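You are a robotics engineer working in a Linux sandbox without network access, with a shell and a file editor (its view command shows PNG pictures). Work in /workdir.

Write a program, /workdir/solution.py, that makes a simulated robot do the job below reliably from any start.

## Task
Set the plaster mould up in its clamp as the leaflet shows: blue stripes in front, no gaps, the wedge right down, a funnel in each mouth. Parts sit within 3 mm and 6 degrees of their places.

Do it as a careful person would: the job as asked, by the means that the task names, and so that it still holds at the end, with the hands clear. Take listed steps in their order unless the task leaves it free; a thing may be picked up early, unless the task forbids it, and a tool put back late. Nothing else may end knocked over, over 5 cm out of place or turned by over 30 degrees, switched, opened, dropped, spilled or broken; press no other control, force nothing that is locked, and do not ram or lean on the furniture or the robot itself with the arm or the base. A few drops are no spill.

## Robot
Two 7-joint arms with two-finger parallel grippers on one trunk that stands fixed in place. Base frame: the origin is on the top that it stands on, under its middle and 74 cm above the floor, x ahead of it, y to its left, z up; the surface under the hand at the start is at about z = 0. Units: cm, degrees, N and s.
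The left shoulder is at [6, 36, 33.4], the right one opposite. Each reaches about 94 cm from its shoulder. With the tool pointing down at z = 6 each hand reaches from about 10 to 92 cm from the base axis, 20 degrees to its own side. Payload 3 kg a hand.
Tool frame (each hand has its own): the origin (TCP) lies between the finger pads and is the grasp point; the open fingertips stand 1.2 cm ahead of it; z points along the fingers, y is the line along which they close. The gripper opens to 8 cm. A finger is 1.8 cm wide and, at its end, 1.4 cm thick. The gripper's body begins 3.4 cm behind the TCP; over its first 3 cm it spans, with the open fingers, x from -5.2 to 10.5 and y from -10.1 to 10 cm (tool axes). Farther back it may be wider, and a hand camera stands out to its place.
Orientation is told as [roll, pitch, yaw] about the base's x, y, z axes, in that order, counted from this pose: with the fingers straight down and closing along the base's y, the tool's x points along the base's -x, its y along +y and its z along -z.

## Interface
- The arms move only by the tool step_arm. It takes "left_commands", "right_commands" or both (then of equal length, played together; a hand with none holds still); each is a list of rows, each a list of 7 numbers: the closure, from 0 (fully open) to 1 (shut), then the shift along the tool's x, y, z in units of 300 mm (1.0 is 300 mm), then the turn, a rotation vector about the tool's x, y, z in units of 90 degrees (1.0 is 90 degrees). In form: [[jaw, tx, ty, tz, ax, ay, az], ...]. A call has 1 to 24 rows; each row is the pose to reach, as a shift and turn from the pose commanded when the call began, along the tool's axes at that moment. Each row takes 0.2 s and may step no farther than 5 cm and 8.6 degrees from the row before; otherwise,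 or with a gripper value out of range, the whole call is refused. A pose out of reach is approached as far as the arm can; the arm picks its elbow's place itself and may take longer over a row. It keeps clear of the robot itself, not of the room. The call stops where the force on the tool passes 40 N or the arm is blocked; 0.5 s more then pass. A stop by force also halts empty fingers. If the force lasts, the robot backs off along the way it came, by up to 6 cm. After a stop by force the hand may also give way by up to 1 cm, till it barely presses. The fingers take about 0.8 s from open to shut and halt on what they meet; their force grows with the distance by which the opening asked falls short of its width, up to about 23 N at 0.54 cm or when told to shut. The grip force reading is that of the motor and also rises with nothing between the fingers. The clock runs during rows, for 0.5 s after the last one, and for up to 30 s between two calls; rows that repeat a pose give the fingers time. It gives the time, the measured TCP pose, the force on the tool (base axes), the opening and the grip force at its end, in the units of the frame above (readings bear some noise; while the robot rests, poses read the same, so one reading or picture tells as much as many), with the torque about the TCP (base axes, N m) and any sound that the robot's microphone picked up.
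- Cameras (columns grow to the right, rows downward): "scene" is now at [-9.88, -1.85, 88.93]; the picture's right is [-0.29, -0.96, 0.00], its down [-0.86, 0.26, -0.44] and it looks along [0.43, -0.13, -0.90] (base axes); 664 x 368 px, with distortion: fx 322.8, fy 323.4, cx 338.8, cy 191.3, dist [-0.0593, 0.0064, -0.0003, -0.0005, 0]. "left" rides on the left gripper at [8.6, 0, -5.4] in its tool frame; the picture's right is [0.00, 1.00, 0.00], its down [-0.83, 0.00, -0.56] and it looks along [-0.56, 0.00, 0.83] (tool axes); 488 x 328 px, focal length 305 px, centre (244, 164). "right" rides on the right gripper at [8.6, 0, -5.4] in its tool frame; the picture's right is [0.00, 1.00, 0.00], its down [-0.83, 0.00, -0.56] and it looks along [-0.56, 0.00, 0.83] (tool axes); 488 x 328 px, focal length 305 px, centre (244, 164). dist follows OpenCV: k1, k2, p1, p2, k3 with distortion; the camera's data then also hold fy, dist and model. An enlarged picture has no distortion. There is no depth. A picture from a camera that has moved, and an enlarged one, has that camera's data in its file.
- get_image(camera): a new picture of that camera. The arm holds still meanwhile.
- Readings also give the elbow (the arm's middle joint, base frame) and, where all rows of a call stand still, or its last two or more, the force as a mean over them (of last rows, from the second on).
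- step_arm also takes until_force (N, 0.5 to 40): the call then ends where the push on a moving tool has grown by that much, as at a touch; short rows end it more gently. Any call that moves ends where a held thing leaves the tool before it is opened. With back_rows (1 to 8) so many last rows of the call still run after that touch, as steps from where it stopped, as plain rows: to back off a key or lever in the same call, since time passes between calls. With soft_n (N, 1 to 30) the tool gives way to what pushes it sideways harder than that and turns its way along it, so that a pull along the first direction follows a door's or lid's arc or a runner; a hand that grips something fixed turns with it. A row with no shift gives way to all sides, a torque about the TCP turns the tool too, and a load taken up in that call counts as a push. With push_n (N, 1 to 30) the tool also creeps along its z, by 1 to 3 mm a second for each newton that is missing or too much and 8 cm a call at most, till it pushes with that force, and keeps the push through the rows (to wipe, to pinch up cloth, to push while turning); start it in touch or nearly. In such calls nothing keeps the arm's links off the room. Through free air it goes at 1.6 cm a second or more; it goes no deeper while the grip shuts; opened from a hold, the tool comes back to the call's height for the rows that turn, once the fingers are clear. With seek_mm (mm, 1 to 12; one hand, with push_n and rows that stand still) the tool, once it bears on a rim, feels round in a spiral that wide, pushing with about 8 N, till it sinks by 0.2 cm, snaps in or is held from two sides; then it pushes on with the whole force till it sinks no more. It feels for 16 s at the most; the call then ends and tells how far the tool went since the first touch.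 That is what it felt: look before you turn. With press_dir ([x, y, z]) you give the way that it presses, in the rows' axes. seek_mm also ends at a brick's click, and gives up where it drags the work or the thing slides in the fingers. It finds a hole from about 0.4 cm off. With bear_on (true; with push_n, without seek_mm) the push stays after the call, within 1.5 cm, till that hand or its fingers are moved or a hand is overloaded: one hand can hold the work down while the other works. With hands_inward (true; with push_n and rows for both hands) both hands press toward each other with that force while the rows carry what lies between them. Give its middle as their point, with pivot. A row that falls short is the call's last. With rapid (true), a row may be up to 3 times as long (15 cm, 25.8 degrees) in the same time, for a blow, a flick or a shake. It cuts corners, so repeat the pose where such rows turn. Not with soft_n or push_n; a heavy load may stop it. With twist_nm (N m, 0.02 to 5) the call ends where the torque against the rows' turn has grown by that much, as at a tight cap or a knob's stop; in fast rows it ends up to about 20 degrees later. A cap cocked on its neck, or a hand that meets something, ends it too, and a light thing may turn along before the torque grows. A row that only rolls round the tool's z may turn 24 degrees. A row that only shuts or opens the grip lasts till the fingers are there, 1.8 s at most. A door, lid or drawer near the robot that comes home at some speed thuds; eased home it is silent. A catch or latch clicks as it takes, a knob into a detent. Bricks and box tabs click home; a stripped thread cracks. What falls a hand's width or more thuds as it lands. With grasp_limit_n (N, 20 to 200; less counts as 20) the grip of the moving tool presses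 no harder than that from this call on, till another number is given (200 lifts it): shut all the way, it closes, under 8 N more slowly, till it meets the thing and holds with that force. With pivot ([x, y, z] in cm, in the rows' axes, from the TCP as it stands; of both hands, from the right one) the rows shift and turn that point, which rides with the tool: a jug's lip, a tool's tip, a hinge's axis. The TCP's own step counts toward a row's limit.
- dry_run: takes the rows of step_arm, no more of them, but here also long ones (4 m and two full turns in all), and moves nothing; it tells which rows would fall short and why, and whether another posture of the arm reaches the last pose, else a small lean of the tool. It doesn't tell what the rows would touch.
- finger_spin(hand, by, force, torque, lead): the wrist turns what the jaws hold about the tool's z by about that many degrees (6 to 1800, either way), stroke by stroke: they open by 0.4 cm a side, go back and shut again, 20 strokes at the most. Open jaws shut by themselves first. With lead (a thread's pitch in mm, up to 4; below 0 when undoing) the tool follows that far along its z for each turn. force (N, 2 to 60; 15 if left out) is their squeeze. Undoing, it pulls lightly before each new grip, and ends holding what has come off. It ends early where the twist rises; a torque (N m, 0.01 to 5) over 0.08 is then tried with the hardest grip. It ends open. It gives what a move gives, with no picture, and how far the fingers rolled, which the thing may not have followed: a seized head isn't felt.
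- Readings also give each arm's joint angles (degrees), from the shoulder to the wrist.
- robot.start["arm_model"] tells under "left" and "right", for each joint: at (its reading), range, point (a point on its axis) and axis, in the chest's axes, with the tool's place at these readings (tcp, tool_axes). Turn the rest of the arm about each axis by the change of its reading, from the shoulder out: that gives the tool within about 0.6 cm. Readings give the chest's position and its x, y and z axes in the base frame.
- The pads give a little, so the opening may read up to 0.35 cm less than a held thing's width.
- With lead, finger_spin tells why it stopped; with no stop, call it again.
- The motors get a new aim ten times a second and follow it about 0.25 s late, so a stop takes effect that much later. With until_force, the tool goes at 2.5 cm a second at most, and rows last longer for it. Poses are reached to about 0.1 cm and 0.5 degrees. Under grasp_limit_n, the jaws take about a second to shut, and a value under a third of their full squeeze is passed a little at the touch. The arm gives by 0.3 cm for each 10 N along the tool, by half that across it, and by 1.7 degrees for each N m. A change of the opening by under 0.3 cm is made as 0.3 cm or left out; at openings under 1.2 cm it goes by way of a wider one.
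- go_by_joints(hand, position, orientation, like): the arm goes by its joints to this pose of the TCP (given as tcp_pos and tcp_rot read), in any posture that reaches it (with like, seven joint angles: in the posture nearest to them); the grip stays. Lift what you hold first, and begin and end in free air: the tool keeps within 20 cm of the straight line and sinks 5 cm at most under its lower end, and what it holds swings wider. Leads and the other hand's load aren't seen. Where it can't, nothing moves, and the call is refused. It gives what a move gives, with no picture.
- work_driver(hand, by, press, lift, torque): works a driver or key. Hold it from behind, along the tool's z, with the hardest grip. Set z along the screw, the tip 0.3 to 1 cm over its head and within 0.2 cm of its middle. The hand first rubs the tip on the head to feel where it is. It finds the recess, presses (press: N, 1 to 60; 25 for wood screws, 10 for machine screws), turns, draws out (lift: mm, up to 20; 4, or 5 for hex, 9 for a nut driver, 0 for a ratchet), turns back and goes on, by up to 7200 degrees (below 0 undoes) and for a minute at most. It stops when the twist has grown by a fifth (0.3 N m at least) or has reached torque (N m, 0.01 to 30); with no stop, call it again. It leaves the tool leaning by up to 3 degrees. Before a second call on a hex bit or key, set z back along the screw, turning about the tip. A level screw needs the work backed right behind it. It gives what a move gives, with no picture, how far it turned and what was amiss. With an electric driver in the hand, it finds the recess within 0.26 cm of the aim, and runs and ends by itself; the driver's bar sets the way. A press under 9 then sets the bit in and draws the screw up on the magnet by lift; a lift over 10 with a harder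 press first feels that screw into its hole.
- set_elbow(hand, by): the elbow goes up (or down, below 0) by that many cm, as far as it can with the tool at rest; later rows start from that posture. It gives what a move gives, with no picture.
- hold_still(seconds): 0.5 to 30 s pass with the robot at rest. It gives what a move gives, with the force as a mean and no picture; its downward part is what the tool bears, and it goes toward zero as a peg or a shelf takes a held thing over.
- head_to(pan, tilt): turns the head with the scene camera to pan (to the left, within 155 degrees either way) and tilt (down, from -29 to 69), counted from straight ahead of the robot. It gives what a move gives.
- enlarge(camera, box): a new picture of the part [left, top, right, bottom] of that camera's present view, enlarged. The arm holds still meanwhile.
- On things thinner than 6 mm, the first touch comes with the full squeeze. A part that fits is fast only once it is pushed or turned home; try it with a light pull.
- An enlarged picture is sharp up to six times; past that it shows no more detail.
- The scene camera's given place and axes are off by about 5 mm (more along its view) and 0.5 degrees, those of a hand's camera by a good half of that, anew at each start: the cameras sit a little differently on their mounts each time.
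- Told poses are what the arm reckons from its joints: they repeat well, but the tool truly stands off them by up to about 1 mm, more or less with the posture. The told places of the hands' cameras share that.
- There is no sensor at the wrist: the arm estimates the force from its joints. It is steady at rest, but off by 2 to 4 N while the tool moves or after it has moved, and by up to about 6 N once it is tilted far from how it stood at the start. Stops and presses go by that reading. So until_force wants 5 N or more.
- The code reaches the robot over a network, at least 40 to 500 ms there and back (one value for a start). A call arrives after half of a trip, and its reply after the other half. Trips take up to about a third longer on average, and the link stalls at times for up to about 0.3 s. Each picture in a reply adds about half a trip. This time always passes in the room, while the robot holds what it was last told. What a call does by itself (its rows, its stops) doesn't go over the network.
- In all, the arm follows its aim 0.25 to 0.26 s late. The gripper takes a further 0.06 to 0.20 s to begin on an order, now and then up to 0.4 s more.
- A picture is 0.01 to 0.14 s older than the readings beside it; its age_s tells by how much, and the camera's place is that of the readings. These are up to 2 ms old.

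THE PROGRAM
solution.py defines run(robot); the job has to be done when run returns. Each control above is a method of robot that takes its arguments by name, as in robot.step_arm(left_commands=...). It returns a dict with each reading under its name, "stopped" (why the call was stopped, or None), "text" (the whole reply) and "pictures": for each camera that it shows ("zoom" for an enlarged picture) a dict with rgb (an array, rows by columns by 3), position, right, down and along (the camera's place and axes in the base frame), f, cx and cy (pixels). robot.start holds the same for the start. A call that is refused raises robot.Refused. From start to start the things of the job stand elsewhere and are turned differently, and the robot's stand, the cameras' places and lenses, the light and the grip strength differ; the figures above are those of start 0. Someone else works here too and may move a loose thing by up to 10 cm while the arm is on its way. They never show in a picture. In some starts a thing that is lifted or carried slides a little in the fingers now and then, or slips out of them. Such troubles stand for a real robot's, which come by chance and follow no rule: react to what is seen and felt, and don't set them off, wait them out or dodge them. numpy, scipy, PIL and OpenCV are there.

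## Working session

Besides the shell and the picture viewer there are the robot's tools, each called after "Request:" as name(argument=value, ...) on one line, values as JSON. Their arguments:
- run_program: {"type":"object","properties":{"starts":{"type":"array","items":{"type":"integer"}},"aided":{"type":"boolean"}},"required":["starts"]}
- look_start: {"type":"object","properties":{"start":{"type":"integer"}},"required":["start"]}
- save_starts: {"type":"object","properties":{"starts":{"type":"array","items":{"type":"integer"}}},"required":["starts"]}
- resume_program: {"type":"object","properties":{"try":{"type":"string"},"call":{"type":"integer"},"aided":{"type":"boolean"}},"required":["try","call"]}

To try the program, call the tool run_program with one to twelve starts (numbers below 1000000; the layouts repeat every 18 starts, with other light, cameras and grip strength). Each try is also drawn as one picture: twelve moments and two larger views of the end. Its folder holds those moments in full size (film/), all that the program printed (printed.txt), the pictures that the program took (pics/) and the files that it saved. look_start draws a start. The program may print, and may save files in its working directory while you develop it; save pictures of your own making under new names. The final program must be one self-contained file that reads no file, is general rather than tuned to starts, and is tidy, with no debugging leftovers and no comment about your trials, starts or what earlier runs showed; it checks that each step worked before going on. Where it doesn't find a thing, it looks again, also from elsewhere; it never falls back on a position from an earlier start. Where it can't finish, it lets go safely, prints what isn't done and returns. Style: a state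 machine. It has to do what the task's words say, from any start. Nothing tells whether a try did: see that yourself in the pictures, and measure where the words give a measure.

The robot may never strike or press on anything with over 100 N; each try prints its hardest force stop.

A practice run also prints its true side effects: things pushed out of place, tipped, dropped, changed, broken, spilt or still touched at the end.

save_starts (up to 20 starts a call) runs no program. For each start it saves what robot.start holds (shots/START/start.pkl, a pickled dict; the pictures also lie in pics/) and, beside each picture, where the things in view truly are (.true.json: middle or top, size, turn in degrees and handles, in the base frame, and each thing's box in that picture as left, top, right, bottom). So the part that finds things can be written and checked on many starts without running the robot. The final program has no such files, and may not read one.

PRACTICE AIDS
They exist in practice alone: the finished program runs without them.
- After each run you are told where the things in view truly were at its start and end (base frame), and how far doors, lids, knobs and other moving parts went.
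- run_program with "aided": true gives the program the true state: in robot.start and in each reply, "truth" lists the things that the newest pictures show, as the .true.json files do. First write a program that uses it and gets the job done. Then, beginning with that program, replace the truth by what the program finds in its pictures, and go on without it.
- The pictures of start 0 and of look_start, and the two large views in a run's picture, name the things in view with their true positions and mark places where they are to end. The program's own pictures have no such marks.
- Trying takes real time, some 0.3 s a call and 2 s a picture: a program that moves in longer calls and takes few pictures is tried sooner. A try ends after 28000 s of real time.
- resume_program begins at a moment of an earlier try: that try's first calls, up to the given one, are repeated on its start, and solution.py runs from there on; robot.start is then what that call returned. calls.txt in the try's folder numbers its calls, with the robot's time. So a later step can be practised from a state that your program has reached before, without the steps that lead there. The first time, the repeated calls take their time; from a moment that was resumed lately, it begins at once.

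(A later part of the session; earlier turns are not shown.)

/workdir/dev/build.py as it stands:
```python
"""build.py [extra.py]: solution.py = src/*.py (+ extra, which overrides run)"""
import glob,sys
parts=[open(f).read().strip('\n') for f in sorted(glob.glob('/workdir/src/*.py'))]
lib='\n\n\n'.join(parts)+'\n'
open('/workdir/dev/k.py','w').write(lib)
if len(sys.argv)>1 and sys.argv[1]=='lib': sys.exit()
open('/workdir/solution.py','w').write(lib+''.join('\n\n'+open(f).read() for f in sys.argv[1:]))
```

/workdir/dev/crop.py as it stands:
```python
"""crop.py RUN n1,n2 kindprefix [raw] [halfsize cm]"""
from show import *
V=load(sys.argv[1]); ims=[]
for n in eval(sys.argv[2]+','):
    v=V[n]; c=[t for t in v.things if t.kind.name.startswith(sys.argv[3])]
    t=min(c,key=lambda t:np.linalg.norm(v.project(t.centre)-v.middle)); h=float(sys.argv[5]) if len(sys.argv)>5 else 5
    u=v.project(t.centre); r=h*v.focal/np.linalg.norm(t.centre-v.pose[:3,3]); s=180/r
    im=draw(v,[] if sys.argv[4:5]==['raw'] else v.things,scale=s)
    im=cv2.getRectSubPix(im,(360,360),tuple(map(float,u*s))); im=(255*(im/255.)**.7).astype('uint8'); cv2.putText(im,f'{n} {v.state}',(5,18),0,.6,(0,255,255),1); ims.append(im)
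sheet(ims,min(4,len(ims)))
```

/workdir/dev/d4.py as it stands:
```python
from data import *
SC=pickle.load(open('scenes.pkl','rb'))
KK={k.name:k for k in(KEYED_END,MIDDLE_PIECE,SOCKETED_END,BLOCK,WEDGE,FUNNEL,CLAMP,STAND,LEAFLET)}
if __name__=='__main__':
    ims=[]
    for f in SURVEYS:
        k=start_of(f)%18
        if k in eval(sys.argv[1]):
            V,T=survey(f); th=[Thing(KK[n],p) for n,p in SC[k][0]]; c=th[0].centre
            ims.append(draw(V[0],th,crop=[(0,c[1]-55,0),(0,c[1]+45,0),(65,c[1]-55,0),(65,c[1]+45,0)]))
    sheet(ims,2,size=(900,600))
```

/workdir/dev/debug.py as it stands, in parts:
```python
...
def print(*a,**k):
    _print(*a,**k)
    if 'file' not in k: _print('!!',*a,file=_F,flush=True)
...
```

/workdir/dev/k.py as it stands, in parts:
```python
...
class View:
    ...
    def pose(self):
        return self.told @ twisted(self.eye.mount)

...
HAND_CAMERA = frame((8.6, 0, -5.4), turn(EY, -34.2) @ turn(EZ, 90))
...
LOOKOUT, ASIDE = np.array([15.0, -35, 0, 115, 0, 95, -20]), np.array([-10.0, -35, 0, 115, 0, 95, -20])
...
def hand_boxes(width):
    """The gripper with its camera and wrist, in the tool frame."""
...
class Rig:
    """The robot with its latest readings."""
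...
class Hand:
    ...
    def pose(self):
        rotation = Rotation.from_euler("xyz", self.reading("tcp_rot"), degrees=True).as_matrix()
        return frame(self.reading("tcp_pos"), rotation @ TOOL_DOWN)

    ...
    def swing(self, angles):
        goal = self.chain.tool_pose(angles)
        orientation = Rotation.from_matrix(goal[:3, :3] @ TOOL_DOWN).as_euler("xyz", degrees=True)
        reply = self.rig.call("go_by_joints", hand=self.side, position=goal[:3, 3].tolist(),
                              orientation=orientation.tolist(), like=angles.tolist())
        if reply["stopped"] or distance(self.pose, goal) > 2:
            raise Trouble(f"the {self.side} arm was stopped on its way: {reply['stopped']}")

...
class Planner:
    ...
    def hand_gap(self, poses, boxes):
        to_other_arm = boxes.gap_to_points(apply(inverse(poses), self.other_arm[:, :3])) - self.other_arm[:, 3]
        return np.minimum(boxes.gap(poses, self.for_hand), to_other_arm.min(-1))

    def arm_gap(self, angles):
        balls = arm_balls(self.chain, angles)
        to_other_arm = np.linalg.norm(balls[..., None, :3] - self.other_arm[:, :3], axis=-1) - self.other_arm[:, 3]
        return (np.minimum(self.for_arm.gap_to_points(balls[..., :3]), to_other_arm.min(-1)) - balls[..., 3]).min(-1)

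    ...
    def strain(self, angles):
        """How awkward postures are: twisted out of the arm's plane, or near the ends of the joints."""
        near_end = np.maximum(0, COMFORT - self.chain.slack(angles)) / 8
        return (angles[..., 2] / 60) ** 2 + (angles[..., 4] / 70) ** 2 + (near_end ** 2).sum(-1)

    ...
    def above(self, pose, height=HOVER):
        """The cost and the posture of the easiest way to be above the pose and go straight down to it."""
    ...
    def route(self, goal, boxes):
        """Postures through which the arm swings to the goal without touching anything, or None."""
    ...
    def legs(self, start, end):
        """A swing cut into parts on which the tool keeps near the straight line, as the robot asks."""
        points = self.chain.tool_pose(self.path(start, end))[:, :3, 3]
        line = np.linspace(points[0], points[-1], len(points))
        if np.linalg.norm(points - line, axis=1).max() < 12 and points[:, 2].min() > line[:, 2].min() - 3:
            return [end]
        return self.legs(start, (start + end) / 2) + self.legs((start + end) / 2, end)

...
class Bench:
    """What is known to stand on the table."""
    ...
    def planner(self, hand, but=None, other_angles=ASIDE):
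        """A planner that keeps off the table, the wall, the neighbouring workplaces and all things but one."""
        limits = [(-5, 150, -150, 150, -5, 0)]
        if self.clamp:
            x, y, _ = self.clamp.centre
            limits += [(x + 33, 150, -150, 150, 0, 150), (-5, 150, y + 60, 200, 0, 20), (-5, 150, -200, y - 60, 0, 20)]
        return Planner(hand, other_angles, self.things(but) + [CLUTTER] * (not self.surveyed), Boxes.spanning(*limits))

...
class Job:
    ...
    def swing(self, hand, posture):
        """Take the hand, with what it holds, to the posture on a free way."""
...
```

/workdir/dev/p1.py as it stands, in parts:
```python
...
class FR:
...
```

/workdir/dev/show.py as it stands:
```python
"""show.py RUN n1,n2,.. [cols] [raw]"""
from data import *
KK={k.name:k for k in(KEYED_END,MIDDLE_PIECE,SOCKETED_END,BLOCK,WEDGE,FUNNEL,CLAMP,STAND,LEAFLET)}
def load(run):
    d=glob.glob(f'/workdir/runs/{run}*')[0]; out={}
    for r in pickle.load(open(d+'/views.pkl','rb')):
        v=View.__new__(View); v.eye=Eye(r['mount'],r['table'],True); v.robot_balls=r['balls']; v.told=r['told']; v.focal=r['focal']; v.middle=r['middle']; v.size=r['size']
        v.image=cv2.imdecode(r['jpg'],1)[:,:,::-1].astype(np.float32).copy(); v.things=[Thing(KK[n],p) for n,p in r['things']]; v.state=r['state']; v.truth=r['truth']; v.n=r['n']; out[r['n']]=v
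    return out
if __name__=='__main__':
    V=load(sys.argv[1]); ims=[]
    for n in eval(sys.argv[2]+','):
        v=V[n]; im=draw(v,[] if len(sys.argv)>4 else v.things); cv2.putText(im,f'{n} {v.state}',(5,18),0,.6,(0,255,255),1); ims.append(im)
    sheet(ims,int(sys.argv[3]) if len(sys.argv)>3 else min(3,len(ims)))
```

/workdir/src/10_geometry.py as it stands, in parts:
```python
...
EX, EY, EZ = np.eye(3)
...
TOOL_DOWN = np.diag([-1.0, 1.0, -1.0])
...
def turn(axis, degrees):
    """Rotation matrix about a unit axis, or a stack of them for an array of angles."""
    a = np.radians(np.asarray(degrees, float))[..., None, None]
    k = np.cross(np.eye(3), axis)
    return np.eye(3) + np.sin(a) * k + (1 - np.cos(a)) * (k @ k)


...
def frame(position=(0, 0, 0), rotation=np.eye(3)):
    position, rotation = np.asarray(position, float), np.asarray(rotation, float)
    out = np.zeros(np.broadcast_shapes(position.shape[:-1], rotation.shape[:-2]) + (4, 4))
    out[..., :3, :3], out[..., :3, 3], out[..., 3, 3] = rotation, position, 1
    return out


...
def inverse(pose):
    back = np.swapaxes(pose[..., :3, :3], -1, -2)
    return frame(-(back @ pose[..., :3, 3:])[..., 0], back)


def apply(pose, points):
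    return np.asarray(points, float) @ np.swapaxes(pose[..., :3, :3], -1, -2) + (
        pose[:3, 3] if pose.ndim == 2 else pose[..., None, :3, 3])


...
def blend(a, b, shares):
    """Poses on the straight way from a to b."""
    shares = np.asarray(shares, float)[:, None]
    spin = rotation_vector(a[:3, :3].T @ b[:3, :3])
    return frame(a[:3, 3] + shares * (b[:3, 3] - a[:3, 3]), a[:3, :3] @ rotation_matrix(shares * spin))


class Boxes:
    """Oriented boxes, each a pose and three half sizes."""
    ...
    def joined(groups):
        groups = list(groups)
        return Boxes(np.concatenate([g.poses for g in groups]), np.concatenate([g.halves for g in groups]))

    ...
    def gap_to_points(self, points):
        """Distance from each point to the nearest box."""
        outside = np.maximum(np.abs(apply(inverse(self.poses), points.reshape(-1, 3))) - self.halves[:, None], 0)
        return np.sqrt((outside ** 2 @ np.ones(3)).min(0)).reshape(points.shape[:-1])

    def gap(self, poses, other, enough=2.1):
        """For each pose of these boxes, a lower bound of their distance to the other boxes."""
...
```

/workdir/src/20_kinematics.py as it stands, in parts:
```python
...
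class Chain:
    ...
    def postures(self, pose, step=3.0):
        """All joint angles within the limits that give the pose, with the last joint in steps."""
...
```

View /workdir/v/a.png

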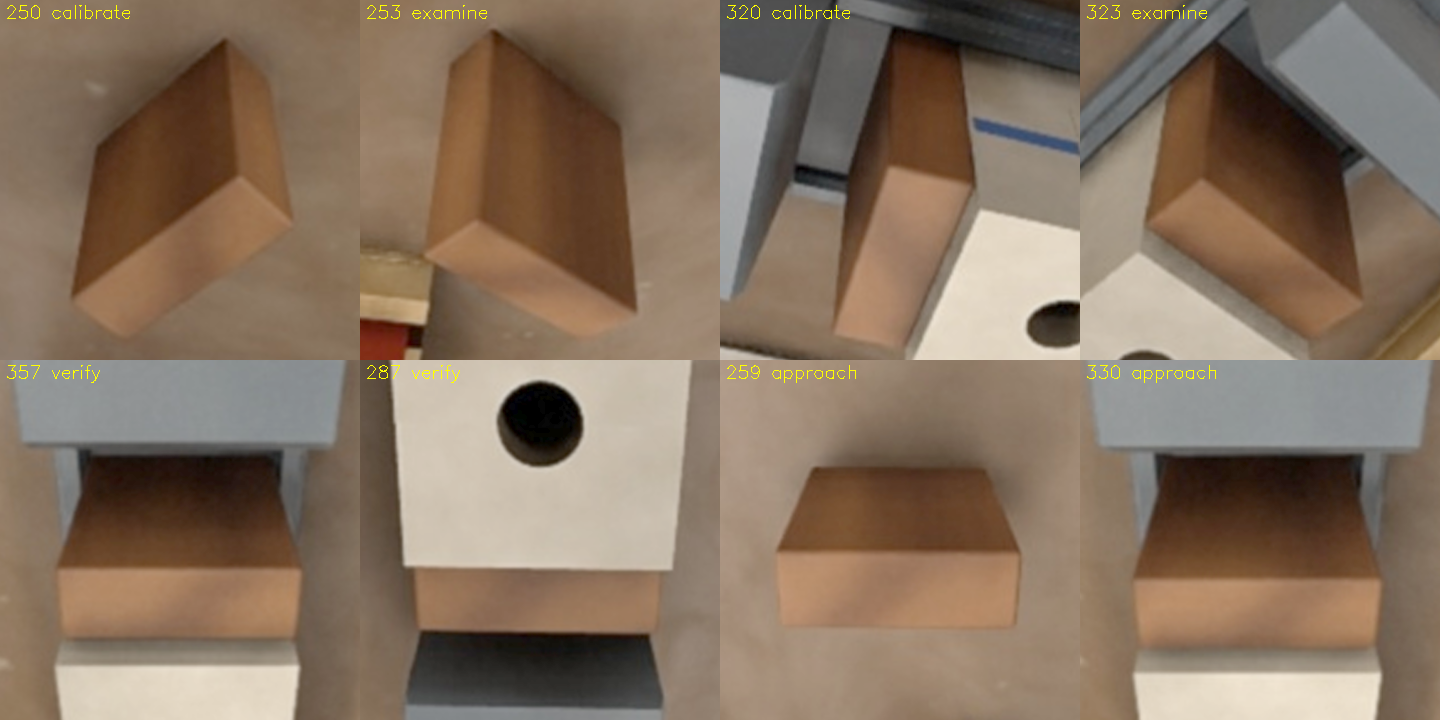

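```bash
cd /workdir; f=runs/013_start3/log.txt; n=$(grep -n '^!!' $f | head -1 | cut -d: -f1); sed -n "$((n-12)),$((n+2))p" $f | cut -c1-150; grep -A14 '== survey' $f | head -3; grep -m14 '^   [a-z]' $f; echo; f=runs/013_start7/log.txt; grep -v ' look F\|identify\|agreement' $f | awk '/== survey/{s=1} /== choose/{s=0} !s' | cut -c1-150 | sed -n '12,40p'; n=$(grep -n 'left arm was stopped' $f | head -1 | cut -d: -f1); sed -n "$((n-14)),$((n+3))p" $f | cut -c1-150;  n=$(grep -n 'REFUSED' $f | head -1 | cut -d: -f1); sed -n "$((n-8)),$((n+1))p" $f | cut -c1-150
```

```text
  #128 t212 go_b l 1.0  p[35.99, -27.36, 15.81] r[-0.1, -1.6, -157.4] F[-1.7, 0.5, 0.3] w8.01  
  #130 look F[-1.7  0.7  0.1] p[ 35.99 -27.36  15.81]
    identify middle mould piece margin 4.0
    agreement middle mould piece 0.97
  #131 t218 go_b l 0.0  p[31.17, -25.07, 15.57] r[0.0, -2.0, -65.8] F[0.0, 0.3, 0.1] w8.01  
  #133 look F[-0.1  0.4  0. ] p[ 31.17 -25.07  15.6 ]
    identify middle mould piece margin 2.6
    agreement middle mould piece 0.60
  #134 t223 go_b l 1.0  p[29.44, -29.84, 15.66] r[0.0, -1.9, 24.0] F[-0.6, 1.1, 0.5] w8.01  
  #136 look F[-0.6  0.9  0.7] p[ 29.44 -29.84  15.67]
    identify middle mould piece margin 4.0
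    agreement middle mould piece 0.45
!! Trouble: the middle mould piece is not where it was seen.
== recover #136
  #137 t226 step l [-0.08  0.   -2.33] {'until_force': 15} p[29.42, -29.8, 18.0] r[0.0, -1.9, 23.9] F[-0.7, 1.2, -0.7] w8.01  
== survey #0
  #1 t2 go_b l 0.0  p[40.34, 26.78, 58.97] r[1.8, -4.9, -34.9] F[0.6, -0.7, -1.3] w8.01  
  #2 t4 go_b r 1.0  p[40.38, -26.74, 58.96] r[-1.8, -4.9, 35.2] F[1.0, -0.9, -0.1] w8.01  
   leafle[ 7.73 13.    0.37][-1.   0.4  3.2]
   funnel[ 12.14 -11.97  -0.23][   0.1   -0.  -179.7]
   pressu[ 6.92 10.38 -0.49][-0.   0.1 85.3]
   wedge[ 20.74 -11.91   0.06][-0.1 -0.   0.4]
   funnel[ 12.71 -12.06   0.46][-0.   0.1 75.6]
   middle[44.39  6.33 -0.47][   0.1   -0.  -167.2]
   funnel[  8.15 -12.04   0.46][-0.   0.1 94.5]
   funnel[ -4.77 -15.87   0.46][  0.    0.1 110.2]
   middle[29.83 -6.92 -0.45][   0.1   -0.1 -111.2]
   funnel[ 17.   -12.07   0.46][-0.   0.1 89.3]
   middle[-23.36   4.45  -0.48][  0.1   0.1 139.1]
   keyed [-21.54 -15.75  -0.45][-0.1  0.1 57. ]
   keyed [-9.19  1.15 -0.47][ -0.1  -0.1 -30.1]
   keyed [-21.33 -15.51   0.13][-0.6 -0.4 57.1]  ERR[-0.06  0.03  0.57] dyaw-0.2 keyed  tilt0

  #58 t111 go_b l 2.0  p[39.02, 15.38, 15.72] r[0.2, -1.7, -127.7] F[0.7, -0.2, -0.8] w8.01  
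  #61 t116 go_b l 4.0  p[41.68, 8.91, 14.89] r[-0.1, -14.0, 142.0] F[-0.6, -3.0, -0.2] w8.01  
   keyed [-11.81  -2.66   0.21][  0.1  -0.4 -83. ]  ERR[-0.05 -0.03  0.03] dyaw0.0 keyed  tilt0
== choose #63
  0s step0 left keyed [-11.81  -2.66   0.21][  0.1  -0.4 -83. ] final=True cost2.0 grasp[0.5 0.  6.3] z[ 0.  0. -1.] x[-1.  0.  0.]
== approach #63
  #64 t121 go_b l 3.0  p[36.42, 12.38, 15.35] r[0.1, 0.2, -172.9] F[-1.4, -0.9, -1.2] w8.01  
  #65 t122 step l [0 0 0]  p[36.41, 12.38, 15.34] r[0.1, 0.2, -172.9] F[-1.6, 0.0, -1.7] w7.6  
  #66 t123 step l [-0.   -0.05  0.01] {'until_force': 8} p[36.45, 12.49, 15.31] r[0.1, 0.2, -172.9] F[-0.8, -0.7, -1.8] w7.6  
  #69 t128 step l [-0.05  0.01  8.98] {'until_force': 8} p[36.29, 12.48, 6.32] r[-0.1, -0.3, -172.9] F[-0.7, -0.8, -0.2] w7.6  
  #72 t131 step l [0.12 0.02 0.01] {'until_force': 8} p[36.45, 12.4, 6.33] r[0.4, 0.0, -173.9] F[2.4, 0.2, -1.2] w7.6  
   keyed [-11.83  -2.66   0.21][  0.1  -0.4 -83.7]  ERR[-0.05 -0.01  0.03] dyaw-0.7 keyed  tilt0
== grip #72
  #73 t132 step l [0 0 0]  p[36.44, 12.42, 6.32] r[0.5, 0.0, -173.8] F[2.1, 0.2, -0.9] w5.61  
  #74 t134 step l [ 0.    0.02 -2.5 ] {'until_force': 15} p[36.43, 12.44, 8.82] r[0.5, 0.0, -173.8] F[-1.1, 0.6, -1.3] w5.61  
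  #75 t136 step l [ 0.    0.06 -6.5 ]  p[36.49, 12.44, 15.32] r[0.4, -0.1, -173.8] F[-1.9, 0.2, -2.9] w5.61  
== carry #75
   hold d [ 0.01  0.03 -0.12] [ 0.5  0.1 -0.2]  ERR[ 0.05 -0.04  0.08] dyaw-0.6 keyed  tilt0
  #78 t138 go_b l 1.0  p[36.45, 12.44, 22.31] r[0.4, -0.1, -173.8] F[-1.6, 0.7, -3.1] w5.61  
  #79 t140 go_b l 67.0  p[37.73, 8.89, 21.97] r[0.4, -0.6, -152.1] F[-0.2, -0.3, 1.3] w1.63 stopped (left hand): the held thing left the tool; the com
!! Trouble: the left arm was stopped on its way: stopped (left hand): the held thing left the tool; the commanded pose is now the measured one.
== recover #79
  #80 t141 step r [0 0 0]  p[41.07, -42.13, 59.0] r[-1.8, -4.6, 10.2] F[2.8, -0.6, 1.5] w8.01  
== replan #80
  0s step0 left keyed [-11.81  -2.48   9.36][ -0.1  -0.4 -83.6] final=True cost0.9 grasp[ 0.51 -0.03  6.18] z[ 0.    0.01 -1.  ] x[-1.  0. -0.]
== carry #80
   hold d [0. 0. 0.] [0. 0. 0.] 
!! Trouble: the keyed mould end slipped from the jaws.
== recover #82
  #69 t128 step l [-0.05  0.01  8.98] {'until_force': 8} p[36.29, 12.48, 6.32] r[-0.1, -0.3, -172.9] F[-0.7, -0.8, -0.2] w7.6  
  #71 look F[-0.8 -0.5 -0.2] p[36.28 12.47  6.34]
    agreement keyed mould end 0.78
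  #72 t131 step l [0.12 0.02 0.01] {'until_force': 8} p[36.45, 12.4, 6.33] r[0.4, 0.0, -173.9] F[2.4, 0.2, -1.2] w7.6  
   keyed [-11.83  -2.66   0.21][  0.1  -0.4 -83.7]  ERR[-0.05 -0.01  0.03] dyaw-0.7 keyed  tilt0
== grip #72
  #73 t132 step l [0 0 0]  p[36.44, 12.42, 6.32] r[0.5, 0.0, -173.8] F[2.1, 0.2, -0.9] w5.61  
  #74 t134 step l [ 0.    0.02 -2.5 ] {'until_force': 15} p[36.43, 12.44, 8.82] r[0.5, 0.0, -173.8] F[-1.1, 0.6, -1.3] w5.61  
  #75 t136 step l [ 0.    0.06 -6.5 ]  p[36.49, 12.44, 15.32] r[0.4, -0.1, -173.8] F[-1.9, 0.2, -2.9] w5.61  
== carry #75
  #77 look F[-1.  -1.1 -2.4] p[36.48 12.44 15.36]
   hold d [ 0.01  0.03 -0.12] [ 0.5  0.1 -0.2]  ERR[ 0.05 -0.04  0.08] dyaw-0.6 keyed  tilt0
  #78 t138 go_b l 1.0  p[36.45, 12.44, 22.31] r[0.4, -0.1, -173.8] F[-1.6, 0.7, -3.1] w5.61  
  #79 t140 go_b l 67.0  p[37.73, 8.89, 21.97] r[0.4, -0.6, -152.1] F[-0.2, -0.3, 1.3] w1.63 stopped (left hand): the held thing left the tool; the com
!! Trouble: the left arm was stopped on its way: stopped (left hand): the held thing left the tool; the commanded pose is now the measured one.
== recover #79
  #80 t141 step r [0 0 0]  p[41.07, -42.13, 59.0] r[-1.8, -4.6, 10.2] F[2.8, -0.6, 1.5] w8.01  
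== replan #80
== verify #335
  #337 look F[-1.  -0.8 -1.3] p[39.47 -4.57 15.66]
    in_place middle[5.15 0.02 1.26][-0.3 -0.6  0.2] 0.12  ERR[-0.03  0.05  0.16] dyaw-0.1 middle tilt0
    agreement middle mould piece 0.97
   clamp [39.57  0.62  0.11] -90.26
== choose #337
  1s step2 left middle[ 39.54 -19.3   -0.  ][  0.1  -0.1 -97.3] final=True cost3.5 grasp[0.  0.  6.3] z[ 0.26  0.   -0.97] x[-0.97  0.   -0.26]
== examine #337
  REFUSED 338 go_by_joints was refused: it found no way there; nothing moved
  #339 t568 go_b l 1.0  p[28.41, -32.49, 18.75] r[-0.1, -13.7, -142.6] F[-0.3, -0.2, -0.1] w7.6  
```

```bash
cd /workdir; grep -h 'mount' runs/013*/log.txt; f=runs/013_start3/log.txt; grep -m8 'ERR' $f | cut -c1-140; grep -m12 'agreement' $f; cd dev; python3 - <<'E'
from show import *
V=load('013_start3'); print(list(V)[:12]); print([t for t in V[list(V)[0]].truth if 'stand' in t['name']])
E
python3 show.py 013_start3 18,21,24,27,133,136 3
```

```text
  mount left [ 0.02 -0.12  0.13  0.05 -0.17 -0.35] clamp [39.48  5.64 -0.19] -89.8
  mount right [-0.03 -0.13  0.13 -0.19  0.28 -0.55] clamp [39.54  5.63  0.03] -89.8
  mount left [-0.28 -0.45  0.17 -0.76  0.69  0.11] clamp [39.42  1.21 -0.07] -90.2
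  mount right [ 0.02  0.67  0.22  0.5  -0.08  0.21] clamp [39.53  0.66  0.47] -90.28
  mount left [ 0.1   0.06  0.13 -0.11 -0.01  0.22] clamp [39.5   0.66  0.03] -90.09
  mount right [ 0.19 -0.19  0.02 -0.16  0.31 -0.22] clamp [39.56  0.67 -0.16] -90.02
   keyed [-21.33 -15.51   0.13][-0.6 -0.4 57.1]  ERR[-0.06  0.03  0.57] dyaw-0.2 keyed  tilt0
   keyed [-21.42 -15.69   0.13][-0.6 -0.4 56.8]  ERR[-0.24  0.12  0.57] dyaw-0.5 keyed  tilt0
   hold d [ 0.07  0.02 -0.11] [ 0.5  0.1 -0.4]  ERR[-0.11  0.01  0.71] dyaw-0.2 keyed  tilt0
   hold d [0.   0.   0.01] [ 0.  -0.   0.1]  ERR[-0.08  0.11  0.68] dyaw0.1 keyed  tilt1
   hold d [-0.  0. -0.] [-0.  0.  0.]  ERR[-0.05  0.1   0.65] dyaw-0.3 keyed  tilt1
   hold d [ 0.  0. -0.] [ 0. -0.  0.]  ERR[-0.08  0.11  0.69] dyaw-0.3 keyed  tilt1
    in_place keyed [ 1.59 -0.04  1.38][ 0.  -0.5  0.1] 0.22  ERR[-0.1  -0.03  0.79] dyaw-0.2 keyed  tilt0
   middle[44.39  6.16 -0.02][-0.5 -0.4 12.5]  ERR[-0.03  0.06  0.58] dyaw-0.7 middle tilt0
    agreement clamp 0.59
    agreement clamp 0.84
    agreement keyed mould end 0.97
    agreement keyed mould end 0.91
    agreement keyed mould end 0.98
    agreement keyed mould end 0.92
    agreement keyed mould end 0.99
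    agreement middle mould piece 0.77
    agreement middle mould piece 0.79
    agreement middle mould piece 0.93
    agreement middle mould piece 0.82
    agreement middle mould piece 0.94
[18, 21, 24, 27, 30, 34, 37, 40, 43, 46, 49, 52]
[{'name': 'funnel stand', 'centre': [27.5, -11.7, 1.1], 'size': [23.5, 5.6, 2.2], 'yaw': -90.0, 'tilt': 0, 'foot_top_z': [0.0, 2.2]}]
```

View /workdir/v/a.png

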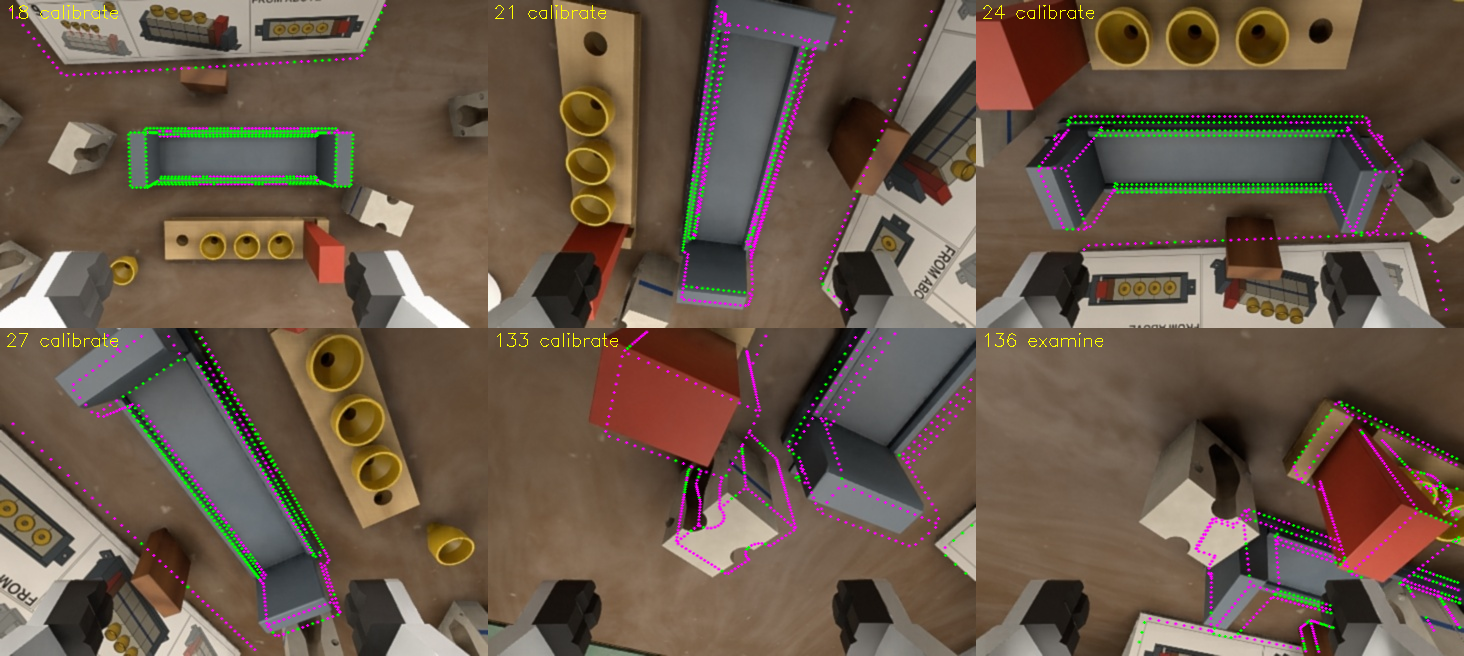

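```bash
cd /workdir; f=runs/013_start7/log.txt; grep -n '^!!\|step[0-9] ' $f | cut -c1-170 | head -24; n=$(grep -n '^!! Trouble: go_by' $f | head -1 | cut -d: -f1); sed -n "$((n-14)),$((n+1))p" $f | grep -v 'identify\|agreement\|look F' | cut -c1-150; grep -n "^$(grep -B1 -m1 '^!! Trouble: go_by' $f | head -1 | awk '{print $2}')" runs/013_start7/calls.txt | cut -c1-400; sed -n '1,3p' runs/013_start7/calls.txt | cut -c1-300
```

```text
46:  2s step0 right keyed [-24.09 -11.08   0.25][  0.5   0.  173.5] final=True cost2.3 grasp[0.5 0.  6.3] z[ 0.09  0.   -1.  ] x[ 1.   -0.    0.09]
58:  0s step0 left keyed [-11.88  -2.66   0.18][ -0.1  -0.5 -82.7] final=True cost2.0 grasp[0.5 0.  5.7] z[-0.09  0.   -1.  ] x[-1.    0.    0.09]
72:  0s step0 left keyed [-11.81  -2.66   0.21][  0.1  -0.4 -83. ] final=True cost2.0 grasp[0.5 0.  6.3] z[ 0.  0. -1.] x[-1.  0.  0.]
93:!! Trouble: the left arm was stopped on its way: stopped (left hand): the held thing left the tool; the commanded pose is now the measured one.
97:  0s step0 left keyed [-11.81  -2.48   9.36][ -0.1  -0.4 -83.6] final=True cost0.9 grasp[ 0.51 -0.03  6.18] z[ 0.    0.01 -1.  ] x[-1.  0. -0.]
101:!! Trouble: the keyed mould end slipped from the jaws.
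130:  0s step0 left keyed [-18.16  -1.75   0.17][ -0.   -0.5 -89.3] final=True cost2.1 grasp[0.5 0.  6.3] z[ 0.  0. -1.] x[-1.  0.  0.]
137:!! Trouble: the keyed mould end is not where it was seen.
167:  5s step0 left keyed [-23.26  -1.27   2.97][90.   0.5 91.4] final=False cost7.5 grasp[0.  1.9 5.7] z[ 0.   -0.71 -0.71] x[ 0.    0.71 -0.71]
180:  10s step0 right socket[-24.09 -11.13   0.15][-0.5 -0.2 -7.1] final=False cost0.5 grasp[0.  0.  5.7] z[ 0.  0. -1.] x[ 1. -0.  0.]
225:  8s step0 right keyed [-15.46  -1.18   3.03][ 90.   -0.7 -89. ] final=False cost8.3 grasp[0.  1.9 6.3] z[ 0.   -0.77 -0.64] x[ 0.    0.64 -0.77]
267:  0s step0 left keyed [-18.33   2.4    0.09][-0.7 -0.1  0.3] final=True cost1.8 grasp[0.5 0.  6.3] z[ 0.  0. -1.] x[-1.  0.  0.]
315:  1s step1 left middle[  4.08 -15.17   0.09][-0.1  0.4 99.7] final=True cost1.1 grasp[0.  0.  5.7] z[ 0.  0. -1.] x[-1.  0.  0.]
327:  1s step1 left middle[  4.06 -15.18   0.14][-0.1  0.3 99.2] final=True cost1.8 grasp[0.  0.  5.7] z[ 0.  0. -1.] x[-1.  0.  0.]
348:!! Trouble: the left arm was stopped on its way: stopped (left hand): the held thing left the tool; the commanded pose is now the measured one.
376:  2s step1 left middle[-3.48  8.76 -0.07][  0.1   0.3 133.6] final=True cost1.1 grasp[0.  0.  5.7] z[-0.09  0.   -1.  ] x[-1.    0.    0.09]
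389:  1s step1 left middle[-3.35  8.76 -0.01][ -0.    0.4 133.9] final=True cost1.7 grasp[0.  0.  5.7] z[-0.09  0.   -1.  ] x[-1.    0.    0.09]
435:  1s step2 left middle[ 39.54 -19.3   -0.  ][  0.1  -0.1 -97.3] final=True cost3.5 grasp[0.  0.  6.3] z[ 0.26  0.   -0.97] x[-0.97  0.   -0.26]
448:  1s step2 left middle[ 39.52 -19.36   0.07][-0.1  0.2 82.2] final=True cost3.6 grasp[1.  0.  5.7] z[-0.26  0.   -0.97] x[ 0.97  0.   -0.26]
451:!! Trouble: go_by_joints was refused: it found no way there; nothing moved.
480:  1s step2 left middle[ 39.52 -19.36   0.07][-0.1  0.2 82.2] final=True cost4.1 grasp[1.  0.  5.7] z[-0.26  0.   -0.97] x[ 0.97  0.   -0.26]
485:!! Trouble: go_by_joints was refused: it found no way there; nothing moved.
512:  1s step2 left middle[ 39.52 -19.36   0.07][-0.1  0.2 82.2] final=True cost4.1 grasp[1.  0.  5.7] z[-0.26  0.   -0.97] x[ 0.97  0.   -0.26]
517:!! Trouble: go_by_joints was refused: it found no way there; nothing moved.
  REFUSED 338 go_by_joints was refused: it found no way there; nothing moved
  #339 t568 go_b l 1.0  p[28.41, -32.49, 18.75] r[-0.1, -13.7, -142.6] F[-0.3, -0.2, -0.1] w7.6  
  #342 t571 go_b l 2.0  p[26.06, -37.97, 14.91] r[-0.1, -13.7, -173.0] F[0.4, -0.3, -1.4] w7.6  
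   middle[ 39.52 -19.36   0.07][-0.1  0.2 82.2]  ERR[-0.02 -0.04  0.07] dyaw-0.0 middle tilt0
== choose #344
  1s step2 left middle[ 39.52 -19.36   0.07][-0.1  0.2 82.2] final=True cost3.6 grasp[1.  0.  5.7] z[-0.26  0.   -0.97] x[ 0.97  0.   -0.26]
== approach #344
  REFUSED 345 go_by_joints was refused: it found no way there; nothing moved
!! Trouble: go_by_joints was refused: it found no way there; nothing moved.
== recover #345
345:345 576.9 s step_arm
1 2.0 s go_by_joints
2 3.8 s go_by_joints
3 4.9 s head_to
```

View /workdir/runs/013_start7/film.png

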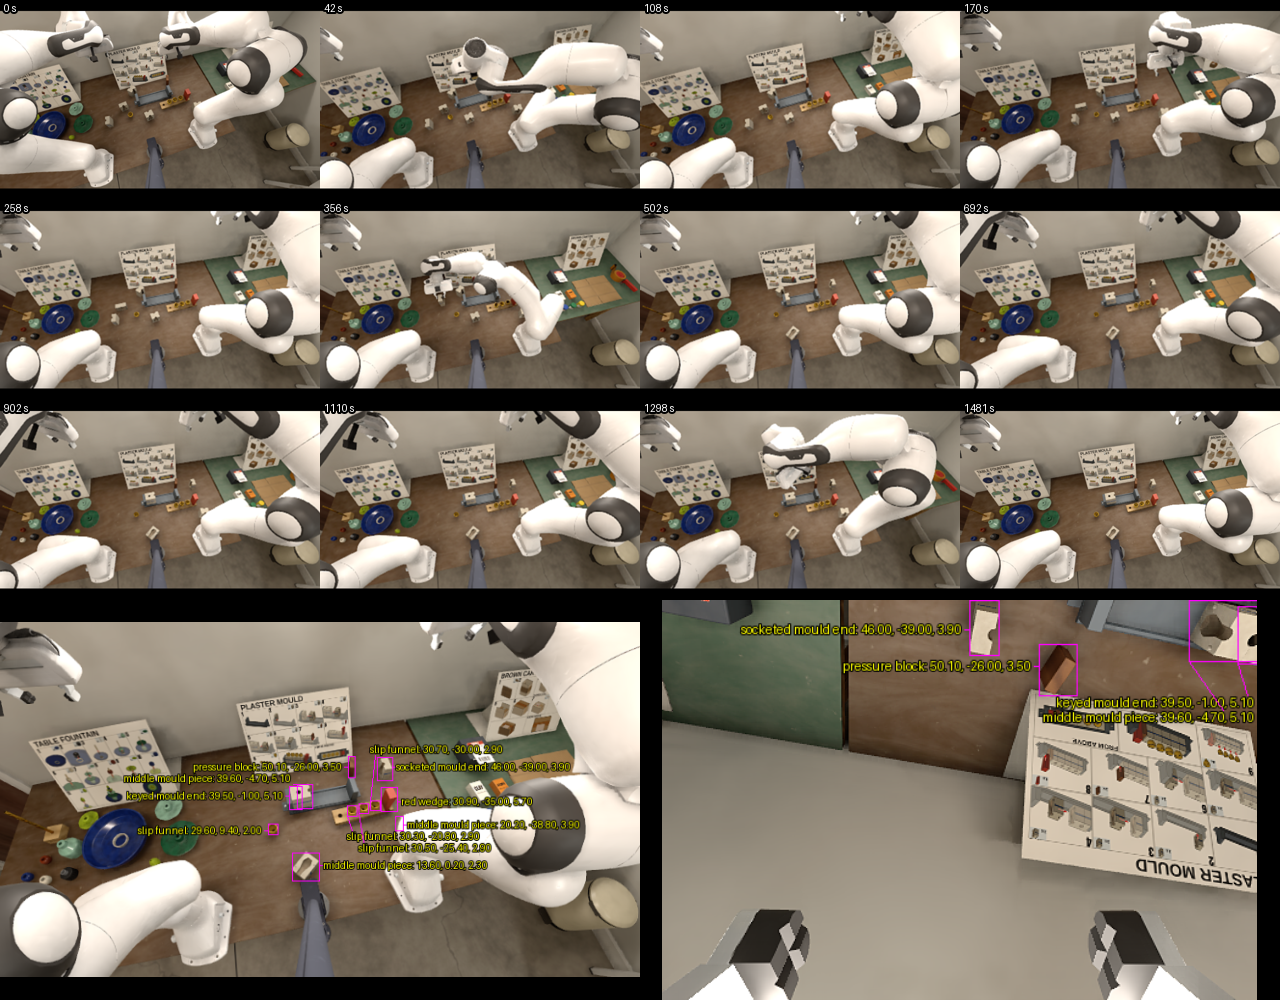

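```bash
cd /workdir
f=runs/013_start7/log.txt; sed -n '478,486p' $f | cut -c1-150
cat > dev/e4.py <<'E'
def run(robot):
    np.set_printoptions(precision=1,suppress=True,linewidth=200)
    rig=Rig(robot); l,r=rig.hands; B=Bench(rig); F=open('log.txt','w')
    for h in rig.hands: h.swing(LOOKOUT)
    r.swing(ASIDE)
    P=B.planner(l); P.for_hand=Boxes.joined(t.boxes for t in B.body)
    def T(p,yaw,lean): return frame(p,turn(EY,lean)@turn(EZ,yaw)@TOOL_DOWN)
    for yaw,lean in((172,15),(90,15),(172,0),(0,15),(135,30)):
        c,q=P.above(T((34,-38.8,22),yaw,lean),0)
        if q is None: print(yaw,'none'); continue
        try:
            for s in P.legs(l.angles,q): l.swing(s)
        except Trouble as e: print(yaw,e); continue
        for goal in((10,-38.8,22),(10,-38.8,6)):
            rows=l.rows(T(goal,yaw,lean),5); t=robot.dry_run(**rows)['text']
            print(yaw,lean,goal,len(rows['left_commands']),l.angles,t[:420],file=F)
E
python3 dev/build.py dev/e4.py
```

```text
   funnel[-8.8 -9.9  0.8][ -0.    0.2 101.1]
== choose #374
  1s step2 left middle[ 39.52 -19.36   0.07][-0.1  0.2 82.2] final=True cost4.1 grasp[1.  0.  5.7] z[-0.26  0.   -0.97] x[ 0.97  0.   -0.26]
== approach #374
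  #375 t611 go_b r 1.0  p[41.09, -42.2, 59.01] r[-1.9, -4.6, 10.3] F[1.2, -1.9, 0.2] w8.01  
  #376 t613 go_b l 1.0  p[55.8, -1.7, 43.84] r[-0.4, 5.0, -104.5] F[0.8, -0.7, -2.6] w8.01  
  REFUSED 377 go_by_joints was refused: it found no way there; nothing moved
!! Trouble: go_by_joints was refused: it found no way there; nothing moved.
== recover #377
```

Request:
run_program(starts=[7], aided=true)

```text
start 7: the program ran to its end; ended at 10 s after 7 calls; force stops 0; side effects: none; picture: runs/014_start7/film.png
truly, at the start (base frame, cm): keyed mould end middle [36.8, 12.5, 3.9], turned -173.0 degrees; middle mould piece middle [24.5, -3.4, 3.9], turned 9.0 degrees; middle mould piece middle [48.4, 4.0, 3.9], turned 44.0 degrees; middle mould piece middle [20.2, -38.8, 3.9], turned -8.0 degrees; socketed mould end middle [28.5, 24.8, 3.9], turned -97.0 degrees; pressure block middle [50.1, -26.0, 3.5], turned -106.0 degrees; red wedge middle [30.9, -35.0, 5.7], turned -87.0 degrees; slip funnel middle [29.6, 9.4, 2.0], turned -25.0 degrees; slip funnel middle [30.3, -20.8, 2.9], turned -87.0 degrees; slip funnel middle [30.5, -25.4, 2.9], turned -87.0 degrees; slip funnel middle [30.7, -30.0, 2.9], turned -87.0 degrees; leaflet middle [64.8, -7.2, 13.3], turned -90.0 degrees; funnel stand middle [30.5, -25.4, 1.1], turned -87.0 degrees
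truly, at the end (base frame, cm): middle mould piece middle [24.5, -3.4, 3.9], turned 9.0 degrees; middle mould piece middle [48.4, 4.0, 3.9], turned 44.0 degrees; socketed mould end middle [28.5, 24.8, 3.9], turned -97.0 degrees; red wedge middle [30.9, -35.0, 5.7], turned -87.0 degrees; slip funnel middle [30.3, -20.8, 2.9], turned -87.0 degrees; slip funnel middle [30.5, -25.4, 2.9], turned -87.0 degrees; slip funnel middle [30.7, -30.0, 2.9], turned -87.0 degrees; funnel stand middle [30.5, -25.4, 1.1], turned -87.0 degrees; clay packet middle [28.0, -74.3, 1.9], turned -86.0 degrees
172 none
90 none
0 none
135 none
```

```bash
cd /workdir; cat runs/014*/log.txt
```

```text
172 0 (10, -38.8, 22) 24 [  67.1   62.7    6.1   36.5   -5.4   80.9 -117.3] left hand would fall short: row 12, 13, 14, 15, 16, 17, 18, 19, 20, 21, 22, 23, 24 (row 12: the arm would meet the other arm; short by 1.0 cm and 0.0 degrees; no clear posture reaches the last pose from here)
172 0 (10, -38.8, 6) 24 [  67.1   62.7    6.1   36.5   -5.4   80.9 -117.3] left hand would fall short: row 9, 10, 11, 12, 13, 14, 15, 16, 17, 18, 19, 20, 21, 22, 23, 24 (row 9: the arm would meet the other arm; short by 1.2 cm and 0.0 degrees; no clear posture reaches the last pose from here)
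```

```bash
cd /workdir; cat > dev/e4.py <<'E'
def run(robot):
    import pickle,re
    rig=Rig(robot); l,r=rig.hands; B=Bench(rig); out=[]; dice=np.random.default_rng(1)
    for h in rig.hands: h.swing(LOOKOUT)
    r.swing(ASIDE)
    P=B.planner(l)
    def T(p,yaw,lean,dirn): return frame(p,turn(EZ,dirn)@turn(EY,lean)@turn(EZ,yaw-dirn)@TOOL_DOWN)
    for name,c,dirs in(('other',(6,-36),(10,35,60)),('mast',(0,0),(0,25,-20)),('own',(6,36),(0,-30,-55))):
      for yaw in range(0,360,45):
       for lean in (0,25,45):
        d=dirs[dice.integers(3)]; u=turn(EZ,d)@EX; c3=np.array([*c,0.])
        cost,q=P.above(T(c3+(30 if name!='own' else 34)*u+24*EZ,yaw,lean,d),0)
        if q is None: continue
        try:
            stops=P.route(q,hand_boxes(8))
            if stops is None: continue
            for s in stops: l.swing(s)
        except Trouble as e: out.append(dict(name=name,refused=q,start=l.angles)); continue
        for z in(24,15,6):
            goal=T(c3+7*u+z*EZ,yaw,lean,d); rows=l.rows(goal,2); t=robot.dry_run(**rows)['text']
            out.append(dict(name=name,q=l.angles,start=l.pose,goal=goal,text=t,other=r.angles,yaw=yaw,lean=lean,d=d))
    pickle.dump(out,open('probe.pkl','wb'))
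E
python3 dev/build.py dev/e4.py
```

```text
(no output)
```

Request:
run_program(starts=[7], aided=true)

```text
start 7: the program ran to its end; ended at 242 s after 303 calls; force stops 0; side effects: none; picture: runs/015_start7/film.png
truly, at the start (base frame, cm): keyed mould end middle [36.8, 12.5, 3.9], turned -173.0 degrees; middle mould piece middle [24.5, -3.4, 3.9], turned 9.0 degrees; middle mould piece middle [48.4, 4.0, 3.9], turned 44.0 degrees; middle mould piece middle [20.2, -38.8, 3.9], turned -8.0 degrees; socketed mould end middle [28.5, 24.8, 3.9], turned -97.0 degrees; pressure block middle [50.1, -26.0, 3.5], turned -106.0 degrees; red wedge middle [30.9, -35.0, 5.7], turned -87.0 degrees; slip funnel middle [29.6, 9.4, 2.0], turned -25.0 degrees; slip funnel middle [30.3, -20.8, 2.9], turned -87.0 degrees; slip funnel middle [30.5, -25.4, 2.9], turned -87.0 degrees; slip funnel middle [30.7, -30.0, 2.9], turned -87.0 degrees; leaflet middle [64.8, -7.2, 13.3], turned -90.0 degrees; funnel stand middle [30.5, -25.4, 1.1], turned -87.0 degrees
truly, at the end (base frame, cm): keyed mould end middle [36.8, 12.5, 3.9], turned -173.0 degrees; middle mould piece middle [24.5, -3.4, 3.9], turned 9.0 degrees; middle mould piece middle [48.4, 4.0, 3.9], turned 44.0 degrees; socketed mould end middle [28.5, 24.8, 3.9], turned -97.0 degrees; pressure block middle [50.1, -26.0, 3.5], turned -106.0 degrees; red wedge middle [30.9, -35.0, 5.7], turned -87.0 degrees; slip funnel middle [29.6, 9.4, 2.0], turned -25.0 degrees; slip funnel middle [30.3, -20.8, 2.9], turned -87.0 degrees; slip funnel middle [30.5, -25.4, 2.9], turned -87.0 degrees; slip funnel middle [30.7, -30.0, 2.9], turned -87.0 degrees; funnel stand middle [30.5, -25.4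, 1.1], turned -87.0 degrees; large fountain dish middle [34.5, 44.5, 1.3], turned -90.0 degrees; leaflet middle [64.8, -7.2, 13.3], turned -90.0 degrees
```

```bash
cd /workdir/dev; cat > e4b.py <<'E'
from p1 import *
import re,collections
O=pickle.load(open(glob.glob('../runs/015*/probe.pkl')[0],'rb')); rig=FR(); B=Bench(rig); B.surveyed=True; l=rig.hands[0]
print(len(O),sum('refused' in o for o in O)); R=collections.defaultdict(list)
for o in O:
    if 'refused' in o: print('refused',o['name'],o['refused']); continue
    m=re.search(r'\(row (\d+): ([^;]*)',o['text'])
    if not m: R[o['name'],'free'].append(0); continue
    k=int(m[1]); P=B.planner(l,other_angles=o['other']); q=o['q']
    for pose in blend(o['start'],o['goal'],np.linspace(0,(k-1)/24,6)):
        op=l.chain.postures(pose)
        if len(op): q=op[np.argmin(np.linalg.norm(op-q,axis=1)+3*P.strain(op))]
    R[o['name'],m[2][:40]].append((P.hand_gap(pose[None],hand_boxes(8))[0] if 0 else min(hand_boxes(8).gap(pose[None],Boxes.joined(t.boxes for t in B.body),20)[0],(hand_boxes(8).gap_to_points(apply(inverse(pose),P.other_arm[:,:3]))-P.other_arm[:,3]).min()),P.arm_gap(q),o['yaw'],o['lean'],pose[2,3]))
for k,v in R.items():
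    v=np.array(v); print(k,len(v))
    if v.ndim>1: print('   min(hand,arm) pct',np.percentile(v[:,:2].min(1),[0,25,50,75,90,100]),' hand',np.percentile(v[:,0],[0,25,50,75,100]),' arm',np.percentile(v[:,1],[0,25,50,75,100]))
pickle.dump(dict(R),open('/tmp/R.pkl','wb'))
E
python3 e4b.py
```

```text
216 0
('other', 'the arm would meet the other arm') 57
   min(hand,arm) pct [-6.1  -2.13 -1.07 -0.33  0.74  1.41]  hand [-3.31 -1.18 -0.39  0.7   4.25]  arm [-6.1  -1.17  1.21  3.64  9.01]
('other', "the arm would meet the robot's body") 12
   min(hand,arm) pct [-3.26  0.5   1.69  2.56  3.34  3.86]  hand [-0.52  1.16  2.12  2.56  3.86]  arm [-3.26  1.13  4.14  6.77 12.24]
('other', 'joint 1, 7 at its end (1 is at the shoul') 1
   min(hand,arm) pct [4.14 4.14 4.14 4.14 4.14 4.14]  hand [4.14 4.14 4.14 4.14 4.14]  arm [10.54 10.54 10.54 10.54 10.54]
('other', 'joint 1 at its end (1 is at the shoulder') 2
   min(hand,arm) pct [6.05 6.35 6.65 6.94 7.12 7.24]  hand [6.05 6.35 6.65 6.94 7.24]  arm [12.16 12.37 12.58 12.78 12.99]
('mast', "the arm would meet the robot's body") 20
   min(hand,arm) pct [-5.48 -2.68 -2.17 -1.2  -0.75 -0.4 ]  hand [-3.89 -2.01 -0.75 -0.13  5.33]  arm [-5.48 -2.11 -0.37  1.24  6.09]
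('mast', 'free') 50
('mast', 'joint 1 at its end (1 is at the shoulder') 2
   min(hand,arm) pct [-3.86 -3.72 -3.59 -3.45 -3.36 -3.31]  hand [-3.86 -3.72 -3.59 -3.45 -3.31]  arm [6.12 6.37 6.61 6.85 7.09]
('own', "the arm would meet the robot's body") 45
   min(hand,arm) pct [-2.07  0.7   1.94  3.44  8.24  9.69]  hand [-2.07  0.72  2.01  3.45  9.69]  arm [-0.65 15.63 17.7  22.19 24.77]
('own', 'joint 2, 4 at its end (1 is at the shoul') 26
   min(hand,arm) pct [-0.16  3.05  4.26  5.85  7.49 10.01]  hand [-0.16  3.05  4.26  5.85 10.01]  arm [ 6.3  11.33 16.76 18.93 24.65]
('own', 'joint 4, 7 at its end (1 is at the shoul') 1
   min(hand,arm) pct [3.53 3.53 3.53 3.53 3.53 3.53]  hand [3.53 3.53 3.53 3.53 3.53]  arm [14.32 14.32 14.32 14.32 14.32]
```

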